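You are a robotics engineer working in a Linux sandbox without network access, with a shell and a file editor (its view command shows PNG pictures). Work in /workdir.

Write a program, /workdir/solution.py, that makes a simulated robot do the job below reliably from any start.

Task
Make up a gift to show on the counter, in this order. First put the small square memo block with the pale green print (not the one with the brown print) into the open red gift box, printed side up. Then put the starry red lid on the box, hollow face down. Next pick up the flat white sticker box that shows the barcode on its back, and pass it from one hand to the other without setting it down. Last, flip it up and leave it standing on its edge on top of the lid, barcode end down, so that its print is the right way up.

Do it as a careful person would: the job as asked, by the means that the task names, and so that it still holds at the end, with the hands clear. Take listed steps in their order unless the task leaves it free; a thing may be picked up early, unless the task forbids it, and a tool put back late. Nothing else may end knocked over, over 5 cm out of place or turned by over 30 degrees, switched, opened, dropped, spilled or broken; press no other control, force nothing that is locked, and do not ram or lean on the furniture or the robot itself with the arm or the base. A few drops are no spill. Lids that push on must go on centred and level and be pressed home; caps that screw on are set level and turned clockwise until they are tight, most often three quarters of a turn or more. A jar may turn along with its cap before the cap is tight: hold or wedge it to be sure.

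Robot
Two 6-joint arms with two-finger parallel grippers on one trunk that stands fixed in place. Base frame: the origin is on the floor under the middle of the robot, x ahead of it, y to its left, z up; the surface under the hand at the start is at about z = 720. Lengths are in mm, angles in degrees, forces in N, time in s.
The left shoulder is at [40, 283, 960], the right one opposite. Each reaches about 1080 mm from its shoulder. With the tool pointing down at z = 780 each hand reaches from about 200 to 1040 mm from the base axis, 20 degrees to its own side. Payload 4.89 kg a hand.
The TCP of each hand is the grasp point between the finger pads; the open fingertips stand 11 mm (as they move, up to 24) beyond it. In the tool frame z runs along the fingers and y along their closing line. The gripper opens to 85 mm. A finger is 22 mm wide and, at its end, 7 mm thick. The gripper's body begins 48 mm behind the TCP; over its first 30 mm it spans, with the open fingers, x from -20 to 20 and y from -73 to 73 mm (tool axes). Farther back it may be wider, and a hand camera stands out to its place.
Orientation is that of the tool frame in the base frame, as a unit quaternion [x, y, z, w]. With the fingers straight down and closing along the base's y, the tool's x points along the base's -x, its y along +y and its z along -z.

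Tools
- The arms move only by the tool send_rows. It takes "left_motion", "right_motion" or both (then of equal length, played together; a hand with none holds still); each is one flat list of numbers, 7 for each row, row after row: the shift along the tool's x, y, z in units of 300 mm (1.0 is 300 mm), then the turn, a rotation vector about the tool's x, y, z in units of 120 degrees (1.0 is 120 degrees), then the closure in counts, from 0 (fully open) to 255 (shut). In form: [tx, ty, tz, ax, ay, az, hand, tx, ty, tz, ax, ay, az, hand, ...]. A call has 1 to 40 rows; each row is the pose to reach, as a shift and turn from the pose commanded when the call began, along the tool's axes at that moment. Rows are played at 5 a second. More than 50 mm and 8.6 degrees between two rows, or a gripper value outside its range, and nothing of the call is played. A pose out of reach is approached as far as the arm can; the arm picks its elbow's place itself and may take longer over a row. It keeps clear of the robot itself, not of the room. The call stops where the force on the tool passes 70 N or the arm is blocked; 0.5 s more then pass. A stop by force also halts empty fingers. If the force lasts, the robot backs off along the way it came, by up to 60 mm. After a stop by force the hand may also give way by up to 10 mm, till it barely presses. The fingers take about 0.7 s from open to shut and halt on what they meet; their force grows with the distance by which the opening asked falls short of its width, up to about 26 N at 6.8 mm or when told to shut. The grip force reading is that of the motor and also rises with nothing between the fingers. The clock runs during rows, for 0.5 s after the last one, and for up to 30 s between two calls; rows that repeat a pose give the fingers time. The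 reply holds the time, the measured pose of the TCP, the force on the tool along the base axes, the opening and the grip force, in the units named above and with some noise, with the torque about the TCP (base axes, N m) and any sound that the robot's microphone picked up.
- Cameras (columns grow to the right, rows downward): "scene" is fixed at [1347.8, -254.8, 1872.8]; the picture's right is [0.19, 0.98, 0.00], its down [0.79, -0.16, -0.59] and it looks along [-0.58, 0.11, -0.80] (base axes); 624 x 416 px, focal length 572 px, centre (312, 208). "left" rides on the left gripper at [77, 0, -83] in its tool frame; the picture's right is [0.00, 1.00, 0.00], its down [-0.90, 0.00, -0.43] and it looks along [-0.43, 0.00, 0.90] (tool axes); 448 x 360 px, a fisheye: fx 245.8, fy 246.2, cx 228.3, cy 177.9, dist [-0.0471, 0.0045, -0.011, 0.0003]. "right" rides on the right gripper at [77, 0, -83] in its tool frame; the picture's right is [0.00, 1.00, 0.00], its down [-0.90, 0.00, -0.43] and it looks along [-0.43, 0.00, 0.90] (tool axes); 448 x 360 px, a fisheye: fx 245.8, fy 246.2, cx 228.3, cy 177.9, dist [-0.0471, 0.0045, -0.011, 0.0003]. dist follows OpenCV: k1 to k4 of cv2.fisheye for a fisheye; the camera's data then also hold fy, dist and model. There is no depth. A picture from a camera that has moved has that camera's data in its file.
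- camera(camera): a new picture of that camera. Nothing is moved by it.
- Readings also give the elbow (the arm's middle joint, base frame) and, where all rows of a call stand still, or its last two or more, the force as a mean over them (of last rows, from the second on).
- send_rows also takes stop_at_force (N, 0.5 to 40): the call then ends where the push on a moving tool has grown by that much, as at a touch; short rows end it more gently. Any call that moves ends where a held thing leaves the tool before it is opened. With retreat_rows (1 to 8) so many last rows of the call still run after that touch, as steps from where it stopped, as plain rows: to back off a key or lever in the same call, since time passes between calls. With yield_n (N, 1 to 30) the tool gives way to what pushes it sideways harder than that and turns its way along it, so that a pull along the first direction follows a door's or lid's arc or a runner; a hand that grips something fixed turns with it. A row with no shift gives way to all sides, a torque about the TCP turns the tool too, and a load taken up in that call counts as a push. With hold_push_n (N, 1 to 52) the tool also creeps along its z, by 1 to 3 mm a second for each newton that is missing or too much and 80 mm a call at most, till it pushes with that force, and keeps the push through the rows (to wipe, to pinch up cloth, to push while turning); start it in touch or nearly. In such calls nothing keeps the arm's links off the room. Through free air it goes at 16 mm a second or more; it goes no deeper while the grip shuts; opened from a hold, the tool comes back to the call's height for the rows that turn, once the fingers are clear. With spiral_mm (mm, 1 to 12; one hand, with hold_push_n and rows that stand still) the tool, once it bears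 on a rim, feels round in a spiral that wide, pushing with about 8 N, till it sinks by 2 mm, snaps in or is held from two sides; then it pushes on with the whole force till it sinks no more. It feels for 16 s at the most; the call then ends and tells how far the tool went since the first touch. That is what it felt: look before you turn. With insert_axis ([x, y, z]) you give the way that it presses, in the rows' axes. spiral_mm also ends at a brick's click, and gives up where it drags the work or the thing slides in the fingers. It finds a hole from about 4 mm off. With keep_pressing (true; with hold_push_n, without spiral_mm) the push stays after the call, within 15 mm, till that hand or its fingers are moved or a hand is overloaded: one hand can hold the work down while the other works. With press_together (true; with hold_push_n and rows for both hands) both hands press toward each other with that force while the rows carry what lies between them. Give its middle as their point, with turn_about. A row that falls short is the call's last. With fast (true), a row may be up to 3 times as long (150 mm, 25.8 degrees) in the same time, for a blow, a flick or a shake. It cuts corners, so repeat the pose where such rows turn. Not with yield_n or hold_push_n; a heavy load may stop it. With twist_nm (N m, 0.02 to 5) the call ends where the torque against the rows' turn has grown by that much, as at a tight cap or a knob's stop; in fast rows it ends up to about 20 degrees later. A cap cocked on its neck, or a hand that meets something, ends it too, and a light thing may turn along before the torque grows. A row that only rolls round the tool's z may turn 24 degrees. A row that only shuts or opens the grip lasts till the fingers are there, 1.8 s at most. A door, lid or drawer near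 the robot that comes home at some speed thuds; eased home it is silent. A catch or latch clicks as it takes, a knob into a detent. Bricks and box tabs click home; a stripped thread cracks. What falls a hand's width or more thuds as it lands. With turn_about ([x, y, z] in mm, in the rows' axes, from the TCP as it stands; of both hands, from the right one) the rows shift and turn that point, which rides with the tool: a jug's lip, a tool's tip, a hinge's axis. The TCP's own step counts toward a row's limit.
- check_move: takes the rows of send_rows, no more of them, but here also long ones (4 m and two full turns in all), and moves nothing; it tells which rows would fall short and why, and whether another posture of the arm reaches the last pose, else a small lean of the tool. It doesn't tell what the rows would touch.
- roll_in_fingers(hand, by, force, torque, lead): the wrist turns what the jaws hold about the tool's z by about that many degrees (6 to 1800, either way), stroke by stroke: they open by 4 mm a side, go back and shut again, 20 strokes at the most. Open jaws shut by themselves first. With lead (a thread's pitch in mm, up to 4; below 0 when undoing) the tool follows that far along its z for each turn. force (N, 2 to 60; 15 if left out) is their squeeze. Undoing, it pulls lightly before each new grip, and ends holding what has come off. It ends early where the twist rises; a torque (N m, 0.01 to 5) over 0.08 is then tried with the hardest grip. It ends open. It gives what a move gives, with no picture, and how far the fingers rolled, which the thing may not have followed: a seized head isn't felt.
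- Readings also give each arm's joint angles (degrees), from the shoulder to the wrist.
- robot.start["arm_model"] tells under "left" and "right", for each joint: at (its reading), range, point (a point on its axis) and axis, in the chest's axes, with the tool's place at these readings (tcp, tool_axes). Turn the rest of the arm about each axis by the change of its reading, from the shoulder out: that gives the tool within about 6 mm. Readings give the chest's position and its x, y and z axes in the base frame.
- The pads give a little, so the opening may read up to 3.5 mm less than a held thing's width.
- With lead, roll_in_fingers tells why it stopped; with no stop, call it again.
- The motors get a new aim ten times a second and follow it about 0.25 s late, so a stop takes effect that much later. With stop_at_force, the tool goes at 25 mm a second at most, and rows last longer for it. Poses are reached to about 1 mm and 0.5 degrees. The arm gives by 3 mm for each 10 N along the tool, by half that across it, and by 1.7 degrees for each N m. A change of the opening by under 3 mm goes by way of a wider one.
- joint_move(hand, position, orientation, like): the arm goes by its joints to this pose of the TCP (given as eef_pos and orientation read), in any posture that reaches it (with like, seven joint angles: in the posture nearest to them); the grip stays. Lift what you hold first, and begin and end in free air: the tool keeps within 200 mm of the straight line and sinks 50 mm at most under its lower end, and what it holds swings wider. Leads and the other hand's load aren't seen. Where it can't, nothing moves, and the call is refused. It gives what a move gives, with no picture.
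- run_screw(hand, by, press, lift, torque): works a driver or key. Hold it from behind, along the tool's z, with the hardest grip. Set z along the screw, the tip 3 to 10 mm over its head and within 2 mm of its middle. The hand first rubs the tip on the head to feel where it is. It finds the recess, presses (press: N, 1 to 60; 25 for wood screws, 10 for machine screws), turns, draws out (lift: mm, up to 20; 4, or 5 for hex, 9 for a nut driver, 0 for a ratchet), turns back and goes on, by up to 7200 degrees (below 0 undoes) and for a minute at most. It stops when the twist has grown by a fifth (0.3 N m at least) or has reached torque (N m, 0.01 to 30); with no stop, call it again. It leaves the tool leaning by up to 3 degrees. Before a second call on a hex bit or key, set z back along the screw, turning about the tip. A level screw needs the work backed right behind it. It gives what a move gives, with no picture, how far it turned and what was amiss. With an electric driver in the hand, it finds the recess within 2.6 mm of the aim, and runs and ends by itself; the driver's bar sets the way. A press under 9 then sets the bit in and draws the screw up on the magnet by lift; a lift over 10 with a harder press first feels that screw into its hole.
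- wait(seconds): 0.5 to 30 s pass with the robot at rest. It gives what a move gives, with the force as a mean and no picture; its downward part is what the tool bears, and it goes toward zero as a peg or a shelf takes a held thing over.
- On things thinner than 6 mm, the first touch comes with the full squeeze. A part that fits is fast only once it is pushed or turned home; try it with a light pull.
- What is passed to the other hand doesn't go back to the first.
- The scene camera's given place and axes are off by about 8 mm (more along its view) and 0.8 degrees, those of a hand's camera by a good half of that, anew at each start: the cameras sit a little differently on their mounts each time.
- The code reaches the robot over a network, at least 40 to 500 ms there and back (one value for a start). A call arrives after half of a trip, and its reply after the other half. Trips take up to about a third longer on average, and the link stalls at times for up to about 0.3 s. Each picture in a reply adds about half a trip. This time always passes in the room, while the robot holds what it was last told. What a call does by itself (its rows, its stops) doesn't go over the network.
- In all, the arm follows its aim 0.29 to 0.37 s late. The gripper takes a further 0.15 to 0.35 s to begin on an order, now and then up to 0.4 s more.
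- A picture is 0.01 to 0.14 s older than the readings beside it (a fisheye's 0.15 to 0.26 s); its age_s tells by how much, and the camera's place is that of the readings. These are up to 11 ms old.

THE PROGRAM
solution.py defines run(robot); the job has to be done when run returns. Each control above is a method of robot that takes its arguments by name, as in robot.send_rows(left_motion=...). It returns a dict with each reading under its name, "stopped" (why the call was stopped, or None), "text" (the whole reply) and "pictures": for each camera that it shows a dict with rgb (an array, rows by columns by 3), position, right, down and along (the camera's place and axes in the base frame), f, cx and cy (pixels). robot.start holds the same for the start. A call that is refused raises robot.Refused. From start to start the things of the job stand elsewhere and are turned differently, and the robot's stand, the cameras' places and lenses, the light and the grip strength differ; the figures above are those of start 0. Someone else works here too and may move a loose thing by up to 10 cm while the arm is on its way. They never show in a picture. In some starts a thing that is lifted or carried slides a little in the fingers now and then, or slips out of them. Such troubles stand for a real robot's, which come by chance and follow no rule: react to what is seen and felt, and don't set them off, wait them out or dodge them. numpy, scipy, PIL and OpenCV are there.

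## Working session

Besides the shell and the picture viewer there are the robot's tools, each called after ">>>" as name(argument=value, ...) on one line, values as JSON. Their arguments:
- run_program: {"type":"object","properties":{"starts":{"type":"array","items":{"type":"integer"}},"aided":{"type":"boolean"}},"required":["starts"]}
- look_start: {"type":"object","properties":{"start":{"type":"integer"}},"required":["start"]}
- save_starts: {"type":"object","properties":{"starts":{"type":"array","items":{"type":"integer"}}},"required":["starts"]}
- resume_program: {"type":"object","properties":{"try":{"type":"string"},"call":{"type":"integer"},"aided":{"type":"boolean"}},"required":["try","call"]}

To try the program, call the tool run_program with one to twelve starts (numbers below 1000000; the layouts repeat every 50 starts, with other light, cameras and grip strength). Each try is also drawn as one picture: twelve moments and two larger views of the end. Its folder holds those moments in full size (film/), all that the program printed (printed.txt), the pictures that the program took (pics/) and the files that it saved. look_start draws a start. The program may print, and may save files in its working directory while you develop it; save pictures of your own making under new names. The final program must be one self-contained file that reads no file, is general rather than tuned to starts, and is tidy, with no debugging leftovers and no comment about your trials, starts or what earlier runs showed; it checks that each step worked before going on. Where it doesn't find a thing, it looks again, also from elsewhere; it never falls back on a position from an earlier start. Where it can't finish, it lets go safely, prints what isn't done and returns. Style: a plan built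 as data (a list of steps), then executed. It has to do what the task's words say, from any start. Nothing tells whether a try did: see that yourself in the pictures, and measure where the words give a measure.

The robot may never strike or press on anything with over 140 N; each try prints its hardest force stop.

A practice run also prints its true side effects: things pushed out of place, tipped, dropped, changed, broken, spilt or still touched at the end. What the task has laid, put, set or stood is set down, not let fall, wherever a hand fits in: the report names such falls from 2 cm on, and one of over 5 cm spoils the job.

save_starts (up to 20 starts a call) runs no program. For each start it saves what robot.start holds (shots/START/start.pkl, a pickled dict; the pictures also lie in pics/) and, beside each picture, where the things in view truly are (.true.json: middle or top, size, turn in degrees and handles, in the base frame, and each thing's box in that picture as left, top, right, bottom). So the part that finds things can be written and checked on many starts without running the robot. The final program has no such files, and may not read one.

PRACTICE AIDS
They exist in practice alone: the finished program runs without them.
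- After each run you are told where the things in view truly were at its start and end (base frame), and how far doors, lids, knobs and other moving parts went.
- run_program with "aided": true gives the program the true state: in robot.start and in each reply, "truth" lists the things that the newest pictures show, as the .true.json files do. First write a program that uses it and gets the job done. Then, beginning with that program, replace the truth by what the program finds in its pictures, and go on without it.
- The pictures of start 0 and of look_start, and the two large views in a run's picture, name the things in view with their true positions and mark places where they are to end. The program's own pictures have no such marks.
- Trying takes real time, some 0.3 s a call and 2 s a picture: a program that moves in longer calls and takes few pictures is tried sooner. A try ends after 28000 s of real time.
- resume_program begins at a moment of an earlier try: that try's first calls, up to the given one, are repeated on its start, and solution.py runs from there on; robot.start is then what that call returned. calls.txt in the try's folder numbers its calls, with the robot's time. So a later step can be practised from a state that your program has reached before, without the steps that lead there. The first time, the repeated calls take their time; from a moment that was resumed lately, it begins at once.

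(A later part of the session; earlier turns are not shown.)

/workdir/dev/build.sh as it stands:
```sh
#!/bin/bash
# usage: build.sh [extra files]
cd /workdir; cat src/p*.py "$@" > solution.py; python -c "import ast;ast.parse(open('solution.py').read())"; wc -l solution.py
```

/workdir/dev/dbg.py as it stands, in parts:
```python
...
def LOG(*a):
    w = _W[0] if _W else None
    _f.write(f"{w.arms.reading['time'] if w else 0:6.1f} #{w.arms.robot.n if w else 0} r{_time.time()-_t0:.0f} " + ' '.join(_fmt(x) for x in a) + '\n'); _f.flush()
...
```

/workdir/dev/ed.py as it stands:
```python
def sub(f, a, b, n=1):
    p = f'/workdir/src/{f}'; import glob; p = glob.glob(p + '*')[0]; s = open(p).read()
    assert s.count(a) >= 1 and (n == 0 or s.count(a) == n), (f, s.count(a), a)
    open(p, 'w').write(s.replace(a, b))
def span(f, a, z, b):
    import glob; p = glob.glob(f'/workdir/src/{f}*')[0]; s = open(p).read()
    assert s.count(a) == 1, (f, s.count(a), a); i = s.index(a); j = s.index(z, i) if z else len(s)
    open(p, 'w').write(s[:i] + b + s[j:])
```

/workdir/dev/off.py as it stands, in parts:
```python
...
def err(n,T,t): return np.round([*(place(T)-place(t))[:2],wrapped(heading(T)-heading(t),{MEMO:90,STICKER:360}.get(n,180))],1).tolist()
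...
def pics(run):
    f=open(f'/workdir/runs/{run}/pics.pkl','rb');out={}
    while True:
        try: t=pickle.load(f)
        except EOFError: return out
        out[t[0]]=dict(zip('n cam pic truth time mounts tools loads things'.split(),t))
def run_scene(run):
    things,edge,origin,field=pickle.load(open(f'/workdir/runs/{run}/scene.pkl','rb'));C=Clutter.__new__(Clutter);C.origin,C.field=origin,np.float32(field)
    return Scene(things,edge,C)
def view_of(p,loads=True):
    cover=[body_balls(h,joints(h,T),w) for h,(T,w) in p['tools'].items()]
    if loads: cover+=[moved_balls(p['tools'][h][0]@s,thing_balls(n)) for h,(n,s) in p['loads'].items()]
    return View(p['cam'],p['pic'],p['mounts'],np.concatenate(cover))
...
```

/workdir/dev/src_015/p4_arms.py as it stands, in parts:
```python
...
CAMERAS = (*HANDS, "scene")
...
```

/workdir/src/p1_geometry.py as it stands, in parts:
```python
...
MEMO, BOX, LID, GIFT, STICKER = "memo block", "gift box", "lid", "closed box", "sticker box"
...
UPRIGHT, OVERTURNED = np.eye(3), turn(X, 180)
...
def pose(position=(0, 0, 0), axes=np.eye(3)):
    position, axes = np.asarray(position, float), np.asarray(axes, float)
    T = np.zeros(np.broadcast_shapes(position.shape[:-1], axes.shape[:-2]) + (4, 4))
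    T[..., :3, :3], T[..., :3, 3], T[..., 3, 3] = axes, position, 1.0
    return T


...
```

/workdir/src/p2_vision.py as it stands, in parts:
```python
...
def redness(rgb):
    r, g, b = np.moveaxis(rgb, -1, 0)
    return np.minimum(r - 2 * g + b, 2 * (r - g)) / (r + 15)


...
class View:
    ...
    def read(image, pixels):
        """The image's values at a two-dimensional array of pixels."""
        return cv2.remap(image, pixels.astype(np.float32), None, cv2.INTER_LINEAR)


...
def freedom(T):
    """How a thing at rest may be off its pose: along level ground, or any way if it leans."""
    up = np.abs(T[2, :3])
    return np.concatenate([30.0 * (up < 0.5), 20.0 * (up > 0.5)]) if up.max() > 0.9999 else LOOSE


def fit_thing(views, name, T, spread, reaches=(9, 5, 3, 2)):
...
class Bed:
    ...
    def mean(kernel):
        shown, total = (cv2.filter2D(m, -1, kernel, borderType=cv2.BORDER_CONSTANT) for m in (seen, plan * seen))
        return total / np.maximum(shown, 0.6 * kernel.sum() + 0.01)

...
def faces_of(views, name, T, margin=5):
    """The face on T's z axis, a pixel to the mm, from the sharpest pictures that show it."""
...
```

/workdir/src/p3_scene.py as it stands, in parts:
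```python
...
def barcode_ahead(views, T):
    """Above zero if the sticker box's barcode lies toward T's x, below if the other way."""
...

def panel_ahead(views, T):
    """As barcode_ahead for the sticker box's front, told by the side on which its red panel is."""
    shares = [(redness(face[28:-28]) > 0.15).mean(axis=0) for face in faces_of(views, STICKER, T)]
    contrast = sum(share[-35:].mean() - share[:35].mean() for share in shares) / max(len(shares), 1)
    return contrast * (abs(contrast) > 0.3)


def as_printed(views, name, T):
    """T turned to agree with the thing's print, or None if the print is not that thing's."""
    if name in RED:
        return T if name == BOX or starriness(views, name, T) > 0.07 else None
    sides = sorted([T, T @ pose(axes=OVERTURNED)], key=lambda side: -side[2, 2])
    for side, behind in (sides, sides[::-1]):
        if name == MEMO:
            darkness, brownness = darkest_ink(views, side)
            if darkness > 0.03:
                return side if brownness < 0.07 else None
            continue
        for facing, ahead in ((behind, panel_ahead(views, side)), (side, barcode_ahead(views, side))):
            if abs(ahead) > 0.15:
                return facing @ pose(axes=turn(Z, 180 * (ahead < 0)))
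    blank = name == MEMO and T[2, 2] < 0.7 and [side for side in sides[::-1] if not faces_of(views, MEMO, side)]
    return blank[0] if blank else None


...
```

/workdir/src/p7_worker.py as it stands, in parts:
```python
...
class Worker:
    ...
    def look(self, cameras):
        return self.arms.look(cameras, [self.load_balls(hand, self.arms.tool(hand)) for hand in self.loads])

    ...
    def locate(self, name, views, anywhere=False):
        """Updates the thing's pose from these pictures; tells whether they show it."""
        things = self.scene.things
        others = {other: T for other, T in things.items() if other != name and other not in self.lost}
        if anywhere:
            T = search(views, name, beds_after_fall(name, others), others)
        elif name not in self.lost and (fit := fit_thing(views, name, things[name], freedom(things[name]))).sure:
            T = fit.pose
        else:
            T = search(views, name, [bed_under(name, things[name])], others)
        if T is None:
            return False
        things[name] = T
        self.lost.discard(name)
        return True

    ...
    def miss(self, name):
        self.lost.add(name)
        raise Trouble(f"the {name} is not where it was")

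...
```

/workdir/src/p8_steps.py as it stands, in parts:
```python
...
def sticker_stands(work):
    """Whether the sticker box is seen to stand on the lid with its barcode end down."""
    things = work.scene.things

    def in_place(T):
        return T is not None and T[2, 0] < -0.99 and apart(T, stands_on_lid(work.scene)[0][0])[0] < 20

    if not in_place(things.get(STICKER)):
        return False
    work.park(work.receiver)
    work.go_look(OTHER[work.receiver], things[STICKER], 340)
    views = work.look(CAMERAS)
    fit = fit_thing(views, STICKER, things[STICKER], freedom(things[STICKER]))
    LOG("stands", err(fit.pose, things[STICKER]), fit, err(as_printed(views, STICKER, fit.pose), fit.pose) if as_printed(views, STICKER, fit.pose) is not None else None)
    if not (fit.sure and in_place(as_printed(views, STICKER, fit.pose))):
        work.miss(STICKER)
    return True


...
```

View /workdir/dev/v.png

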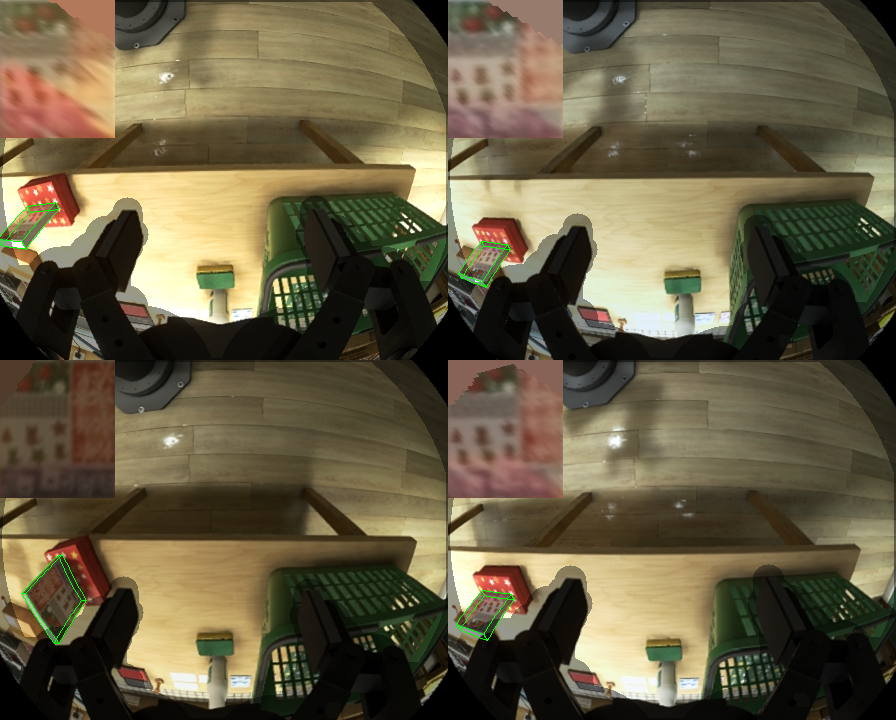

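```bash
cd /workdir; export OMP_NUM_THREADS=1 OPENBLAS_NUM_THREADS=1; cat > /tmp/e5.py <<'E'
exec(open('/workdir/dev/ed.py').read())
span('p3','def panel_ahead','def as_printed','''def panel_ahead(views, T):
    """As barcode_ahead for the sticker box's front, told by the side on which its red panel is."""
    for face in faces_of(views, STICKER, T):
        tones = redness(face[28:-28])
        return 2.5 * (tones[:, -35:].mean() - tones[:, :35].mean())
    return 0.0


''')
span('p8','    views = work.look(CAMERAS)\n    fit = fit_thing(views, STICKER, things','    return True','''    fit = fit_thing(work.look(CAMERAS), STICKER, things[STICKER], freedom(things[STICKER]))
    LOG("stands", err(fit.pose, things[STICKER]), fit)
    if not (fit.sure and in_place(fit.pose)):
        work.miss(STICKER)
''')
sub('p8','return T is not None and T[2, 0] < -0.99','return T[2, 0] < -0.99')
sub('p8','if not in_place(things.get(STICKER)):','if STICKER not in things or not in_place(things[STICKER]):')
E
python /tmp/e5.py; python /tmp/t3.py | sed 's/np.float64//g' | grep  '^01'; cat > /tmp/t5.py <<'E'
exec(open('/workdir/dev/off.py').read())
import os
for run in sorted(os.listdir('/workdir/runs')):
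    if not re.match(r'01[45]_start',run): continue
    P=pics(run);ks=sorted(P);T=run_scene(run).things[STICKER];m=P[ks[14]]['mounts'];out=[]
    for k in ks[:13]:
        v=view_of({**P[k],'mounts':m})
        if faces_of([v],STICKER,T): out.append((round(float(panel_ahead([v],T)),2),round(float(barcode_ahead([v],T)),2)))
    print(run,out)
E
python /tmp/t5.py
```

```text
014_start0 ['left', 'right', 'scene'] 0.81 66 bar [0.36, 0.0] blue [-0.09, 0.35] ((-1.0), (2.0))
014_start15 ['left', 'right', 'scene'] 0.86 89 bar [0.0, -0.2] blue [0.0, 0.44] ((-1.0), (1.0))
014_start2 ['left', 'right', 'scene'] 0.88 75 bar [0.7, -0.35] blue [0.4, 0.48] ((-1.0), (179.0))
015_start1 ['left', 'right', 'scene'] 0.84 71 bar [0.67, -0.3] blue [0.02, 0.48] ((-1.0), (1.0))
015_start10 ['left', 'right', 'scene'] 0.73 44 bar [0.0, -0.59] blue [0.0, 0.31] ((-1.0), (1.0))
015_start3 ['left', 'right', 'scene'] 0.85 71 bar [0.56, -0.36] blue [-0.03, 0.44] ((-1.0), (0.0))
015_start4 ['left', 'right', 'scene'] 0.79 78 bar [0.0, -0.44] blue [0.0, 0.47] ((-1.0), (0.0))
015_start5 ['left', 'right', 'scene'] 0.91 93 bar [0.64, -0.45] blue [0.02, 0.43] ((-1.0), (1.0))
015_start7 ['left', 'right', 'scene'] 0.86 96 bar [0.67, -0.46] blue [0.02, 0.5] ((-1.0), (1.0))
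015_start8 ['left', 'right', 'scene'] 0.87 93 bar [0.0, -0.51] blue [0.0, 0.43] ((-1.0), (0.0))
015_start9 ['left', 'right', 'scene'] 0.91 72 bar [0.66, -0.21] blue [0.0, 0.39] ((-1.0), (0.0))
014_start0 [(-0.07, 0.69), (-0.06, 0.74), (-0.01, 0.8), (-0.03, 0.63), (-0.02, 0.62), (-0.04, 0.63), (-0.0, 0.59)]
014_start15 [(-0.03, 0.64), (-0.01, 0.65), (-0.01, 0.62), (-0.01, 0.02), (-0.02, 0.69), (-0.0, 0.56)]
014_start2 [(-0.02, 0.58), (-0.02, 0.66), (-0.02, 0.66), (-0.03, 0.89), (-0.03, 0.66), (-0.04, 0.84), (-0.03, 0.64), (-0.01, 0.65)]
014_start3 [(-0.06, 0.62), (-0.03, 0.65), (-0.02, 0.77), (-0.01, 0.89), (-0.09, 0.71), (-0.12, 0.86), (0.01, 0.65), (-0.01, 0.58)]
015_start1 [(0.03, 0.54), (-0.02, 0.68), (0.01, 0.87), (0.06, 0.64), (0.03, 0.65), (0.04, 0.68), (-0.01, 0.59)]
015_start10 [(0.0, 0.54), (-0.01, 0.73), (-0.0, 0.72), (0.02, 0.87), (-0.02, 0.79), (0.02, 0.64), (-0.01, 0.72), (-0.01, 0.85), (0.02, 0.63), (-0.0, 0.64)]
015_start3 [(-0.06, 0.62), (-0.03, 0.65), (-0.02, 0.77), (-0.02, 0.88), (-0.09, 0.72), (-0.12, 0.86), (-0.0, 0.67), (-0.01, 0.58)]
015_start4 [(0.02, 0.58), (-0.01, 0.65), (0.02, 0.86), (-0.0, 0.63), (0.02, 0.63), (0.01, 0.64), (-0.01, 0.63)]
015_start5 [(-0.02, 0.61), (-0.03, 0.64), (-0.02, 0.66), (-0.02, 0.66), (-0.0, 0.8), (-0.06, 0.67), (0.0, 0.62)]
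015_start7 [(-0.0, 0.59), (-0.02, 0.64), (-0.0, 0.73), (-0.03, 0.56), (0.0, 0.67), (-0.08, 0.61), (-0.01, 0.61)]
015_start8 [(-0.01, -0.31), (-0.02, 0.66), (-0.0, 0.85), (-0.01, 0.63), (-0.02, 0.62), (0.0, 0.69), (-0.01, 0.67)]
015_start9 [(-0.01, 0.68), (-0.02, 0.66), (0.01, 0.74), (-0.01, 0.64), (0.05, 0.6), (-0.01, 0.68), (-0.0, 0.62)]
```

```bash
cd /workdir; export OMP_NUM_THREADS=1 OPENBLAS_NUM_THREADS=1; cat > /tmp/t6.py <<'E'
exec(open('/workdir/dev/off.py').read())
import os
B=[];F=[]
for run in sorted(os.listdir('/workdir/runs')):
    if not re.match(r'01[45]_start',run): continue
    P=pics(run);ks=sorted(P);T=run_scene(run).things[STICKER];m=P[ks[14]]['mounts']
    for k in ks[:13]:
        B+=faces_of([view_of({**P[k],'mounts':m})],STICKER,T)
    if run=='014_start3': continue
    last=[P[k] for k in ks[-3:]]
    V=[view_of(p) for p in last];T=last[-1]['things'][STICKER];T=fit_thing(V,STICKER,T,freedom(T)).pose
    for v in V:
        B+=faces_of([v],STICKER,T);F+=faces_of([v],STICKER,T@pose(axes=OVERTURNED))
pickle.dump((B,F),open('/workdir/dev/faces.pkl','wb'))
def busy(f):
    t=redness(cv2.GaussianBlur(f,(0,0),2.5));return (t-cv2.GaussianBlur(t,(0,0),9)).std()
print(np.sort([busy(f) for f in B]).round(3));print(np.sort([busy(f) for f in F]).round(3))
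E
python /tmp/t6.py
```

```text
[0.002 0.003 0.003 0.003 0.003 0.003 0.003 0.003 0.003 0.003 0.003 0.003
 0.003 0.003 0.003 0.003 0.003 0.003 0.003 0.004 0.004 0.004 0.004 0.004
 0.004 0.004 0.004 0.004 0.004 0.004 0.004 0.004 0.004 0.004 0.004 0.004
 0.004 0.004 0.004 0.004 0.004 0.004 0.004 0.004 0.004 0.004 0.004 0.004
 0.004 0.005 0.005 0.005 0.005 0.005 0.005 0.005 0.005 0.005 0.005 0.005
 0.005 0.005 0.005 0.005 0.006 0.006 0.006 0.006 0.006 0.006 0.006 0.006
 0.006 0.006 0.006 0.006 0.007 0.007 0.007 0.007 0.007 0.007 0.008 0.008
 0.008 0.008 0.008 0.008 0.01  0.01  0.011 0.011 0.011 0.014 0.022 0.028]
[0.035 0.038 0.041 0.043 0.052 0.064 0.079 0.085 0.087 0.09  0.091 0.093
 0.095 0.099]
```

```bash
cd /workdir; export OMP_NUM_THREADS=1 OPENBLAS_NUM_THREADS=1; cat > /tmp/e5.py <<'E'
exec(open('/workdir/dev/ed.py').read())
span('p3','def panel_ahead','def as_printed','''def panel_ahead(views, T):
    """As barcode_ahead for the sticker box's gaudy front, told by the side of its red panel; else zero."""
    for face in faces_of(views, STICKER, T)[:1]:
        tones = redness(cv2.GaussianBlur(face, (0, 0), 2.5))
        if (tones - cv2.GaussianBlur(tones, (0, 0), 9)).std() > 0.032:
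            return 4 * (tones[28:-28, -35:].mean() - tones[28:-28, :35].mean())
    return 0.0


''')
E
python /tmp/e5.py; python /tmp/t3.py | sed 's/np.float64//g' | grep  '^01'; dev/build.sh dev/dbg.py
```

```text
014_start0 ['left', 'right', 'scene'] 0.81 66 bar [0.36, 0.0] blue [0.0, 0.57] ((-1.0), (2.0))
014_start15 ['left', 'right', 'scene'] 0.86 89 bar [0.0, -0.2] blue [0.0, 0.7] ((-1.0), (1.0))
014_start2 ['left', 'right', 'scene'] 0.88 75 bar [0.7, -0.35] blue [0.0, 0.77] ((-1.0), (1.0))
015_start1 ['left', 'right', 'scene'] 0.84 71 bar [0.67, -0.3] blue [0.0, 0.76] ((-1.0), (1.0))
015_start10 ['left', 'right', 'scene'] 0.73 44 bar [0.0, -0.59] blue [0.0, 0.51] ((-1.0), (1.0))
015_start3 ['left', 'right', 'scene'] 0.85 71 bar [0.56, -0.36] blue [0.0, 0.7] ((-1.0), (0.0))
015_start4 ['left', 'right', 'scene'] 0.79 78 bar [0.0, -0.44] blue [0.0, 0.74] ((-1.0), (0.0))
015_start5 ['left', 'right', 'scene'] 0.91 93 bar [0.64, -0.45] blue [0.0, 0.68] ((-1.0), (1.0))
015_start7 ['left', 'right', 'scene'] 0.86 96 bar [0.67, -0.46] blue [0.0, 0.8] ((-1.0), (1.0))
015_start8 ['left', 'right', 'scene'] 0.87 93 bar [0.0, -0.51] blue [0.0, 0.69] ((-1.0), (0.0))
015_start9 ['left', 'right', 'scene'] 0.91 72 bar [0.66, -0.21] blue [0.0, 0.63] ((-1.0), (0.0))
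2145 solution.py
```

>>> run_program(starts=[11,12,13,14,16,17,18,19], aided=true)

```text
start 11: the program ran to its end; ended at 545 s after 195 calls; force stops 12, the hardest at 1069 N; side effects: winter box on the floor; gift lid on the floor; winter box broken; basket was pushed out of place; winter box was dropped, not set down; pressed on the robot itself with the arm or base; picture: runs/016_start11/film.png
truly, at the start (base frame, mm): memo block middle [814.0, -154.0, 731.0], turned -38.0 degrees; red gift box top [669.0, -97.0, 721.0], turned -64.0 degrees; gift box lid middle [650.0, -420.0, 730.0], turned -90.0 degrees; red gift box middle [669.0, -97.0, 750.0], turned -64.0 degrees; winter sticker box middle [591.0, 180.0, 729.0], turned -90.0 degrees; parcel middle [860.0, -420.0, 755.0], turned -93.0 degrees; shopping basket right handle middle [681.0, 453.0, 954.0], turned to 90.0 degrees (shut 90.0, open -12.0); marker pen middle [832.0, -575.0, 729.0], turned -15.0 degrees; sponge middle [805.0, 320.0, 736.0]; pen pot middle [950.0, -578.0, 769.0], turned -90.0 degrees; spray bottle middle [915.0, 325.0, 855.0], turned 0.0 degrees; empty tape core middle [1020.0, -450.0, 730.0], turned -90.0 degrees; memo block middle [1028.0, -280.0, 731.0], turned -86.0 degrees
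truly, at the end (base frame, mm): memo block middle [660.0, -100.0, 735.0], turned -52.0 degrees; gift box lid middle [278.0, -104.0, 36.0], turned 162.0 degrees; red gift box middle [670.0, -128.0, 749.0], turned -57.0 degrees; winter sticker box middle [191.0, 371.0, 7.0], turned -161.0 degrees
truly, parts that move: shopping basket right handle turns from 90 (shut) to -12 (open) degrees: 90 at the start, 90 to 90 on the way, 90 at the end; spray bottle trigger turns from 0 (shut) to 20 (open) degrees: -0 at the start, -0 to -0 on the way, -0 at the end; shopping basket left handle turns from 90 (shut) to -12 (open) degrees: 90 at the start, 90 to 90 on the way, 90 at the end; sealer arm turns from -18 (shut) to 0 (open) degrees: -18 at the start, -18 to -18 on the way, -18 at the end
x to the other hand: stopped in row 1 (left hand): the force on the tool passed its limit at 1069 N (the readings are from after the stop); the commanded pose is now the measured one
pass the sticker box to the other hand: stopped in row 1 (left hand): the force on the tool passed its limit at 746 N (the readings are from after the stop) (forearm on the robot's body); the commanded pose is now the measured one
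pass the sticker box to the other hand: stopped in row 1 (left hand): the force on the tool passed its limit at 742 N (the readings are from after the stop) (forearm on the robot's body); the commanded pose is now the measured one
pass the sticker box to the other hand: stopped in row 1 (left hand): the force on the tool passed its limit at 757 N (the readings are from after the stop) (forearm on the robot's body); the commanded pose is now the measured one
pass the sticker box to the other hand: stopped in row 1 (left hand): the force on the tool passed its limit at 735 N (the readings are from after the stop) (forearm on the robot's body); the commanded pose is now the measured one
pass the sticker box to the other hand: stopped in row 1 (left hand): the force on the tool passed its limit at 710 N (the readings are from after the stop) (forearm on the robot's body); the commanded pose is now the measured one
pass the sticker box to the other hand: stopped in row 1 (left hand): the force on the tool passed its limit at 705 N (the readings are from after the stop) (forearm on the robot's body); the commanded pose is now the measured one
take the hands away: stopped in row 1 (left hand): the force on the tool passed its limit at 605 N (the readings are from after the stop) (forearm on the robot's body); the commanded pose is now the measured one
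take the hands away: stopped in row 1 (left hand): the force on the tool passed its limit at 604 N (the readings are from after the stop) (forearm on the robot's body); the commanded pose is now the measured one
take the hands away: stopped in row 1 (left hand): the force on the tool passed its limit at 605 N (the readings are from after the stop) (forearm on the robot's body); the commanded pose is now the measured one
take the hands away: stopped in row 1 (left hand): the force on the tool passed its limit at 556 N (the readings are from after the stop) (forearm on the robot's body); the commanded pose is now the measured one
Not done: pass the sticker box to the other hand; stand the sticker box on the lid

start 12: the program ran to its end; ended at 452 s after 187 calls; force stops 0; side effects: none; picture: runs/016_start12/film.png
truly, at the start (base frame, mm): memo block middle [868.0, -123.0, 731.0], turned -14.0 degrees; red gift box top [889.0, 42.0, 721.0], turned -9.0 degrees; gift box lid middle [685.0, -294.0, 730.0], turned 41.0 degrees; red gift box middle [889.0, 42.0, 750.0], turned -9.0 degrees; winter sticker box middle [641.0, 230.0, 729.0], turned -90.0 degrees; shopping basket right handle middle [731.0, 503.0, 954.0], turned to 90.0 degrees (shut 90.0, open -12.0); spray bottle trigger middle [928.0, 375.0, 945.0], turned to -0.0 degrees (shut 0.0, open 20.0); sponge middle [855.0, 370.0, 736.0]; spray bottle middle [965.0, 375.0, 855.0], turned 0.0 degrees; parcel middle [910.0, -370.0, 755.0], turned -93.0 degrees; shopping basket middle [730.0, 665.0, 835.0], turned -90.0 degrees; marker pen middle [882.0, -525.0, 729.0], turned -15.0 degrees
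truly, at the end (base frame, mm): gift box lid middle [887.0, 41.0, 772.0], turned -9.0 degrees; red gift box middle [888.0, 41.0, 750.0], turned -9.0 degrees; winter sticker box middle [887.0, 45.0, 856.0], turned -9.0 degrees; shopping basket right handle middle [731.0, 503.0, 954.0], turned to 90.0 degrees (shut 90.0, open -12.0)
truly, parts that move: shopping basket right handle turns from 90 (shut) to -12 (open) degrees: 90 at the start, 90 to 90 on the way, 90 at the end; spray bottle trigger turns from 0 (shut) to 20 (open) degrees: -0 at the start, -0 to -0 on the way, -0 at the end; shopping basket left handle turns from 90 (shut) to -12 (open) degrees: 90 at the start, 90 to 90 on the way, 90 at the end; sealer arm turns from -18 (shut) to 0 (open) degrees: -18 at the start, -18 to -18 on the way, -18 at the end
The gift is made up.

start 13: the program ran to its end; ended at 612 s after 228 calls; force stops 0; side effects: none; picture: runs/016_start13/film.png
truly, at the start (base frame, mm): memo block middle [961.0, -5.0, 731.0], turned -47.0 degrees; red gift box top [789.0, 90.0, 721.0], turned -94.0 degrees; gift box lid middle [841.0, -170.0, 730.0], turned 106.0 degrees; red gift box middle [789.0, 90.0, 750.0], turned -94.0 degrees; winter sticker box middle [641.0, 180.0, 729.0], turned -90.0 degrees; shopping basket right handle middle [731.0, 453.0, 954.0], turned to 90.0 degrees (shut 90.0, open -12.0); spray bottle trigger middle [928.0, 325.0, 945.0], turned to -0.0 degrees (shut 0.0, open 20.0); shopping basket middle [730.0, 615.0, 835.0], turned -90.0 degrees; sponge middle [855.0, 320.0, 736.0]; spray bottle middle [965.0, 325.0, 855.0], turned 0.0 degrees; parcel middle [910.0, -420.0, 755.0], turned -93.0 degrees; shopping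 basket left handle middle [731.0, 777.0, 954.0], turned to 90.0 degrees (shut 90.0, open -12.0)
truly, at the end (base frame, mm): gift box lid middle [826.0, 92.0, 772.0], turned 106.0 degrees; red gift box middle [826.0, 91.0, 750.0], turned -74.0 degrees; winter sticker box middle [828.0, 92.0, 856.0], turned 106.0 degrees; shopping basket right handle middle [731.0, 453.0, 954.0], turned to 90.0 degrees (shut 90.0, open -12.0); shopping basket middle [730.0, 615.0, 835.0], turned -90.0 degrees
truly, parts that move: shopping basket right handle turns from 90 (shut) to -12 (open) degrees: 90 at the start, 90 to 90 on the way, 90 at the end; spray bottle trigger turns from 0 (shut) to 20 (open) degrees: -0 at the start, -0 to -0 on the way, -0 at the end; shopping basket left handle turns from 90 (shut) to -12 (open) degrees: 90 at the start, 90 to 90 on the way, 90 at the end
pass the sticker box to the other hand: stopped in row 9 (right hand): the arm was blocked (forearm on something outside); the commanded pose is now the measured one
The gift is made up.

start 14: the program ran to its end; ended at 429 s after 201 calls; force stops 0; side effects: none; picture: runs/016_start14/film.png
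truly, at the start (base frame, mm): memo block middle [1027.0, -214.0, 731.0], turned -73.0 degrees; red gift box top [924.0, -12.0, 721.0], turned -22.0 degrees; gift box lid middle [738.0, -145.0, 730.0], turned -94.0 degrees; red gift box middle [924.0, -12.0, 750.0], turned -22.0 degrees; winter sticker box middle [691.0, 180.0, 729.0], turned -90.0 degrees; shopping basket right handle middle [781.0, 453.0, 954.0], turned to 90.0 degrees (shut 90.0, open -12.0); spray bottle trigger middle [978.0, 325.0, 945.0], turned to -0.0 degrees (shut 0.0, open 20.0); parcel middle [960.0, -420.0, 755.0], turned -93.0 degrees; sponge middle [905.0, 320.0, 736.0]
truly, at the end (base frame, mm): gift box lid middle [925.0, -10.0, 772.0], turned 159.0 degrees; red gift box middle [925.0, -10.0, 750.0], turned -22.0 degrees; winter sticker box middle [927.0, -8.0, 856.0], turned -22.0 degrees; shopping basket right handle middle [781.0, 453.0, 954.0], turned to 90.0 degrees (shut 90.0, open -12.0)
truly, parts that move: shopping basket right handle turns from 90 (shut) to -12 (open) degrees: 90 at the start, 90 to 90 on the way, 90 at the end; spray bottle trigger turns from 0 (shut) to 20 (open) degrees: -0 at the start, -0 to -0 on the way, -0 at the end; shopping basket left handle turns from 90 (shut) to -12 (open) degrees: 90 at the start, 90 to 90 on the way, 90 at the end; sealer arm turns from -18 (shut) to 0 (open) degrees: -18 at the start, -18 to -18 on the way, -18 at the end; sealer time dial turns from -60 (shut) to 60 (open) degrees: -60 at the start, -60 to -60 on the way, -60 at the end
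The gift is made up.

start 16: the program ran to its end; ended at 648 s after 229 calls; force stops 0; side effects: none; picture: runs/016_start16/film.png
truly, at the start (base frame, mm): memo block middle [874.0, -83.0, 731.0], turned 37.0 degrees; red gift box top [696.0, 10.0, 721.0], turned -88.0 degrees; gift box lid middle [606.0, -468.0, 730.0], turned 55.0 degrees; red gift box middle [696.0, 10.0, 750.0], turned -88.0 degrees; winter sticker box middle [591.0, 180.0, 729.0], turned -90.0 degrees; shopping basket right handle middle [681.0, 453.0, 954.0], turned to 90.0 degrees (shut 90.0, open -12.0); spray bottle trigger middle [878.0, 325.0, 945.0], turned to -0.0 degrees (shut 0.0, open 20.0); sponge middle [805.0, 320.0, 736.0]; spray bottle middle [915.0, 325.0, 855.0], turned 0.0 degrees; parcel middle [860.0, -420.0, 755.0], turned -93.0 degrees; shopping basket middle [680.0, 615.0, 835.0], turned -90.0 degrees; marker pen middle [832.0, -575.0, 729.0], turned -15.0 degrees; gift card middle [1015.0, 300.0, 720.0], turned -90.0 degrees; stamp card middle [1015.0, 205.0, 720.0], turned -90.0 degrees; pen pot middle [950.0, -578.0, 769.0], turned -90.0 degrees
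truly, at the end (base frame, mm): gift box lid middle [694.0, 11.0, 772.0], turned 92.0 degrees; red gift box middle [696.0, 11.0, 750.0], turned -88.0 degrees; winter sticker box middle [697.0, 11.0, 856.0], turned 92.0 degrees; shopping basket right handle middle [686.0, 454.0, 954.0], turned to 90.0 degrees (shut 90.0, open -12.0); shopping basket middle [683.0, 616.0, 835.0], turned -89.0 degrees
truly, parts that move: shopping basket right handle turns from 90 (shut) to -12 (open) degrees: 90 at the start, 90 to 90 on the way, 90 at the end; spray bottle trigger turns from 0 (shut) to 20 (open) degrees: -0 at the start, -0 to -0 on the way, -0 at the end; shopping basket left handle turns from 90 (shut) to -12 (open) degrees: 90 at the start, 90 to 90 on the way, 90 at the end; sealer time dial turns from -60 (shut) to 60 (open) degrees: -60 at the start, -60 to -60 on the way, -60 at the end; sealer arm turns from -18 (shut) to 0 (open) degrees: -18 at the start, -18 to -18 on the way, -18 at the end
pass the sticker box to the other hand: the right hand fell short
pass the sticker box to the other hand: the left hand fell short
pass the sticker box to the other hand: no way to pass the sticker box
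pass the sticker box to the other hand: no way to pass the sticker box
The gift is made up.

start 17: the program ran to its end; ended at 497 s after 216 calls; force stops 0; side effects: none; picture: runs/016_start17/film.png
truly, at the start (base frame, mm): memo block middle [951.0, -22.0, 731.0], turned -176.0 degrees; red gift box top [743.0, -39.0, 721.0], turned -162.0 degrees; gift box lid middle [667.0, -227.0, 730.0], turned -19.0 degrees; red gift box middle [743.0, -39.0, 750.0], turned -162.0 degrees; winter sticker box middle [641.0, 230.0, 729.0], turned -90.0 degrees; shopping basket right handle middle [731.0, 503.0, 954.0], turned to 90.0 degrees (shut 90.0, open -12.0); spray bottle trigger middle [928.0, 375.0, 945.0], turned to -0.0 degrees (shut 0.0, open 20.0); sponge middle [855.0, 370.0, 736.0]; parcel middle [910.0, -370.0, 755.0], turned -93.0 degrees; spray bottle middle [965.0, 375.0, 855.0], turned 0.0 degrees
truly, at the end (base frame, mm): gift box lid middle [743.0, -40.0, 772.0], turned 18.0 degrees; red gift box middle [743.0, -39.0, 750.0], turned -162.0 degrees; winter sticker box middle [742.0, -37.0, 856.0], turned -162.0 degrees; shopping basket right handle middle [731.0, 503.0, 954.0], turned to 90.0 degrees (shut 90.0, open -12.0)
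truly, parts that move: shopping basket right handle turns from 90 (shut) to -12 (open) degrees: 90 at the start, 90 to 90 on the way, 90 at the end; spray bottle trigger turns from 0 (shut) to 20 (open) degrees: -0 at the start, -0 to -0 on the way, -0 at the end; shopping basket left handle turns from 90 (shut) to -12 (open) degrees: 90 at the start, 90 to 90 on the way, 90 at the end; sealer time dial turns from -60 (shut) to 60 (open) degrees: -60 at the start, -60 to -60 on the way, -60 at the end; sealer arm turns from -18 (shut) to 0 (open) degrees: -18 at the start, -18 to -18 on the way, -18 at the end
put the memo block into the gift box: the memo block is not in the right hand
pick up the sticker box: a hand met something on its way
The gift is made up.

start 18: the program ran to its end; ended at 407 s after 188 calls; force stops 0; side effects: none; picture: runs/016_start18/film.png
truly, at the start (base frame, mm): memo block middle [826.0, -241.0, 731.0], turned -106.0 degrees; red gift box top [778.0, -42.0, 721.0], turned -49.0 degrees; gift box lid middle [702.0, -423.0, 730.0], turned 134.0 degrees; red gift box middle [778.0, -42.0, 750.0], turned -49.0 degrees; winter sticker box middle [691.0, 230.0, 729.0], turned -90.0 degrees; shopping basket right handle middle [781.0, 503.0, 954.0], turned to 90.0 degrees (shut 90.0, open -12.0); sponge middle [905.0, 370.0, 736.0]
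truly, at the end (base frame, mm): gift box lid middle [777.0, -44.0, 772.0], turned 131.0 degrees; red gift box middle [778.0, -43.0, 750.0], turned -49.0 degrees; winter sticker box middle [782.0, -40.0, 856.0], turned -49.0 degrees; shopping basket right handle middle [781.0, 503.0, 954.0], turned to 90.0 degrees (shut 90.0, open -12.0)
truly, parts that move: shopping basket right handle turns from 90 (shut) to -12 (open) degrees: 90 at the start, 90 to 90 on the way, 90 at the end; spray bottle trigger turns from 0 (shut) to 20 (open) degrees: -0 at the start, -0 to -0 on the way, -0 at the end; shopping basket left handle turns from 90 (shut) to -12 (open) degrees: 90 at the start, 90 to 90 on the way, 90 at the end
The gift is made up.

start 19: the program ran to its end; ended at 598 s after 222 calls; force stops 0; side effects: none; picture: runs/016_start19/film.png
truly, at the start (base frame, mm): memo block middle [755.0, -92.0, 731.0], turned -85.0 degrees; red gift box top [832.0, 63.0, 721.0], turned -31.0 degrees; gift box lid middle [676.0, -404.0, 730.0], turned 106.0 degrees; red gift box middle [832.0, 63.0, 750.0], turned -31.0 degrees; winter sticker box middle [591.0, 180.0, 729.0], turned -90.0 degrees; spray bottle trigger middle [878.0, 325.0, 945.0], turned to -0.0 degrees (shut 0.0, open 20.0); shopping basket right handle middle [681.0, 453.0, 954.0], turned to 90.0 degrees (shut 90.0, open -12.0); sponge middle [805.0, 320.0, 736.0]; spray bottle middle [915.0, 325.0, 855.0], turned 0.0 degrees; parcel middle [860.0, -420.0, 755.0], turned -93.0 degrees; stamp card middle [1015.0, 205.0, 720.0], turned -90.0 degrees; gift card middle [1015.0, 300.0, 720.0], turned -90.0 degrees; marker pen middle [832.0, -575.0, 729.0], turned -15.0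 degrees; rubber stamp middle [1050.0, 115.0, 752.0], turned -75.0 degrees; shopping basket middle [680.0, 615.0, 835.0], turned -90.0 degrees
truly, at the end (base frame, mm): gift box lid middle [831.0, 64.0, 772.0], turned 150.0 degrees; red gift box middle [833.0, 62.0, 750.0], turned -30.0 degrees; winter sticker box middle [833.0, 63.0, 856.0], turned -16.0 degrees; shopping basket right handle middle [681.0, 453.0, 954.0], turned to 90.0 degrees (shut 90.0, open -12.0); shopping basket middle [680.0, 615.0, 835.0], turned -90.0 degrees
truly, parts that move: spray bottle trigger turns from 0 (shut) to 20 (open) degrees: -0 at the start, -0 to -0 on the way, -0 at the end; shopping basket right handle turns from 90 (shut) to -12 (open) degrees: 90 at the start, 90 to 90 on the way, 90 at the end; shopping basket left handle turns from 90 (shut) to -12 (open) degrees: 90 at the start, 90 to 90 on the way, 90 at the end; embossing lever turns from -30 (shut) to 0 (open) degrees: -30 at the start, -30 to -30 on the way, -30 at the end; sealer arm turns from -18 (shut) to 0 (open) degrees: -18 at the start, -18 to -18 on the way, -18 at the end
pass the sticker box to the other hand: the right hand fell short
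pass the sticker box to the other hand: the left hand fell short
pass the sticker box to the other hand: the left hand fell short
The gift is made up.
```

```bash
cd /workdir; cp -r src dev/src_016; python dev/sm.py runs/016* | cut -c1-1500
```

```text
== runs/016_start11
<mem put 0.6> | <lid put 0.0> | sq 0.2 -1.4 0.5 -0.7 | in hand [0 -0.6 0 0 0 0] (s=0.81,f=12,n=95) | lay -4.00 [1.5 0.6 | <clo press 0.0> | proud -1.97 | <sti slide 4.9> | #138 MOVED sticker box [-41.0, 88.0, 0.0] y-97.0 t90 | <sti slide 4.3> | #153 MOVED sticker box [-19.0, -83.0, 0.0] y-97.0 t90 | <sti pinch 0.6> | <sti pass 2.0> | follow [-1.1 1.8 0 0 0 3] (s=1.00,f=68,n=143) | <sti pass 2.2> | #173 !! travel right  44.00 -> the right hand fell short | <sti pass 2.4> | follow [8.1 -1.6 0 0 0 -5.7] (s=0.78,f=41,n=145) | <sti pass 2.2> | #183 STOP stopped in row 31 (left hand): the force on the tool passed its limit at 352 N (the readings are from aft | #183 SOUND : crack | #183 !! travel right  44.00 -> stopped in row 31 (left hand): the force on the tool passed its limit at 352 N (the  | #184 STOP stopped in row 1 (left hand): the arm was blocked (forearm on the other arm); the commanded pose is now t | #184 SOUND : thud, thud, thud | #184 !! recover -> stopped in row 1 (left hand): the arm was blocked (forearm on the other arm); the commanded pose | #185 STOP stopped in row 1 (left hand): the force on the tool passed its limit at 1069 N (the readings are from aft | #185 SOUND : thud | #185 !! recover -> stopped in row 1 (left hand): the force on the tool passed its limit at 1069 N (the readings are | #186 STOP stopped in row 1 (left hand): the force on the tool passed its limit at 746 N (the readings are from afte | #186 !! recover -> stopped in row 1 (left hand): the for
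== runs/016_start12
<mem put 0.8> | <lid put 1.0> | sq 0.5 0.3 0 -2.8 | in hand [-0.4 0 0 0 0 -0] (s=0.86,f=33,n=91) | lay -4.00 [-0.4 -1.1 | <clo press 0.1> | proud -2.57 | <sti slide 4.6> | #140 MOVED sticker box [-57.0, 77.0, 0.0] y-92.0 t90 | <sti pinch 0.9> | <sti pass 1.3> | follow [-0.8 0.3 0 0 0 -0.1] (s=1.00,f=72,n=144) | <sti pass 1.3> | follow [-0.8 -0.6 0 0 0 0] (s=0.77,f=40,n=147) | stands [0 0.9 2 1.3 0 0] (s=0.70,f=53,n=188)
== runs/016_start13
<mem put 0.8> | <gif nudge 7.6> | #70 MOVED memo block [37.0, 3.0, 0.0] y-74.0 t0 | #70 MOVED ed gift box [37.0, 0.0, 0.0] y-74.0 t0 | <lid slide 4.1> | #89 MOVED ift box lid [-69.0, 39.0, 0.0] y105.0 t0 | <lid put 1.0> | sq 1 -1.7 -2.2 -0.3 | in hand [0 0.2 0 0 0 -0] (s=0.45,f=11,n=85) | lay -4.00 [1.2 -0.2 | <clo press 0.2> | proud -2.17 | <sti slide 5.0> | #179 MOVED sticker box [-63.0, 161.0, 0.0] y-92.0 t90 | <sti pinch 0.4> | <sti pass 1.1> | #193 STOP stopped in row 9 (right hand): the arm was blocked (forearm on something outside); the commanded pose is  | #193 !! travel right  -> stopped in row 9 (right hand): the arm was blocked (forearm on something outside); the com | <sti pass 1.1> | follow [-0.2 0.4 0 0 0 -0.1] (s=1.00,f=71,n=147) | <sti pass 1.1> | follow [0.5 6.2 0 0 0 4.3] (s=0.86,f=42,n=139) | stands [0 0.4 -0.3 -0.1 0 -0] (s=0.83,f=68,n=188)
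== runs/016_start14
<mem slide 5.5> | #42 MOVED memo block [-68.0, 38.0, 0.0] y-73.0 t0 | <mem put 0.9> | <lid put 1.9> | sq -1.4 0.7 -0.8 -2.1 | in hand [-2.6 0 0 0 0 -0] (s=0.59,f=29,n=106) | lay -4.00 [-0.7 0.1 | <clo press 0.4> | proud -1.83 | <sti slide 4.2> | #154 MOVED sticker box [-59.0, 161.0, 0.0] y-90.0 t90 | <sti pinch 0.1> | <sti pass 1.1> | follow [-1.4 -0.7 0 0 0 0] (s=0.99,f=63,n=148) | <sti pass 1.1> | follow [-0.2 1.3 0 0 0 -0.1] (s=0.85,f=54,n=156) | stands [0 -0.9 -0.4 0.7 0 0] (s=0.80,f=66,n=188)
== runs/016_start16
<mem put 0.6> | <lid put 1.0> | sq 2.3 -2 -0.5 -0.1 | in hand [0 -1.6 0 0 0 0] (s=0.64,f=11,n=86) | lay -0.50 [-0.5 0.1 | <clo press 0.0> | proud -1.97 | <sti slide 4.9> | #140 MOVED sticker box [-40.0, 116.0, 0.0] y-98.0 t90 | <sti slide 4.5> | #155 MOVED sticker box [-20.0, -125.0, 0.0] y-98.0 t90 | <sti pinch 0.6> | <sti pass 2.1> | follow [0.6 -0.6 0 0 0 0.3] (s=1.00,f=68,n=144) | <sti pass 2.1> | #175 !! travel right  44.00 -> the right hand fell short | <sti pass 2.2> | #180 !! travel left  -> the left hand fell short | <sti pass 3.3> | follow [13.2 -29.7 0 0 0 -37.2] (s=1.00,f=71,n=145) | #186 !! easiest  pass the sticker box -> no way to pass the sticker box | <sti pass 2.2> | follow [7 -16.2 0 0 0 -20.7] (s=1.00,f=48,n=120) | #193 !! easiest  pass the sticker box -> no way to pass the sticker box | <sti pass 1.5> | follow [0.8 0.9 0 0 0 0.2] (s=1.00,f=59,n=132) | <sti pass 1.5> | follow [-1.1 0.1 0 0 0 -0.3] (s=0.86,f=44,n=148) | stands [0 -0.1 0.1 -0.4 0 -0] (s=0.84,f=90,n=233)
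== runs/016_start17
<mem put 0.8> | <mem put 3.8> | <lid put 0.6> | sq 0.5 0.1 -1.5 0 | in hand [-0.2 0 0 0 0 0] (s=0.88,f=27,n=107) | lay -4.00 [-1.4 0.3 | <clo press 0.0> | proud -1.97 | <sti slide 4.6> | #158 MOVED sticker box [-57.0, 79.0, 0.0] y-91.0 t90 | <sti pinch 0.9> | #169 !! feel_way  -> a hand met something on its way | <sti pinch 0.9> | <sti pass 1.1> | follow [1.9 -2.3 0 0 0 -2] (s=1.00,f=65,n=143) | <sti pass 1.1> | follow [-1.7 0.9 0 0 0 0.2] (s=0.88,f=42,n=139) | stands [0 0 -0.6 -0.2 0 -0] (s=0.90,f=77,n=223)
== runs/016_start18
<mem put 0.6> | <lid put 1.6> | sq -0.3 -2.9 -1.5 0.2 | in hand [1.2 0 0 0 0 -0] (s=0.91,f=43,n=104) | lay -4.00 [-0.4 1.1 | <clo press 0.1> | proud -2.17 | <sti slide 4.0> | #141 MOVED sticker box [-61.0, 79.0, 0.0] y-92.0 t90 | <sti pinch 0.3> | <sti pass 1.0> | follow [-0.6 0.6 0 0 0 0.4] (s=0.97,f=69,n=145) | <sti pass 1.0> | follow [4.2 0.8 0 0 0 -1] (s=0.86,f=41,n=150) | stands [0 -0.5 2 -0.1 0 0] (s=0.77,f=70,n=200)
== runs/016_start19
<mem put 0.7> | <lid put 2.2> | sq -0.7 -1.4 -3.8 -1.2 | in hand [0 0.4 0 0 0 -0] (s=0.75,f=9,n=84) | lay -4.00 [-0.8 0.3 | <clo press 0.1> | proud -2.07 | <sti slide 4.9> | #145 MOVED sticker box [-29.0, 72.0, 0.0] y-96.0 t90 | <sti slide 4.1> | #161 MOVED sticker box [-33.0, -82.0, 0.0] y-96.0 t90 | <sti pinch 0.5> | <sti pass 2.0> | follow [1.3 0 0 0 0 0.1] (s=1.00,f=70,n=140) | <sti pass 2.2> | #181 !! travel right  44.00 -> the right hand fell short | <sti pass 2.1> | #186 !! travel left  -> the left hand fell short | <sti pass 2.2> | #187 !! travel left  -> the left hand fell short | <sti pass 2.3> | follow [10.7 -14.7 0 0 0 -19.6] (s=0.98,f=68,n=145) | <sti pass 2.0> | follow [-0.3 -0.2 0 0 0 -0.1] (s=0.92,f=67,n=156) | stands [0 -0.3 -0.5 0.5 0 -0] (s=0.90,f=74,n=201)
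```

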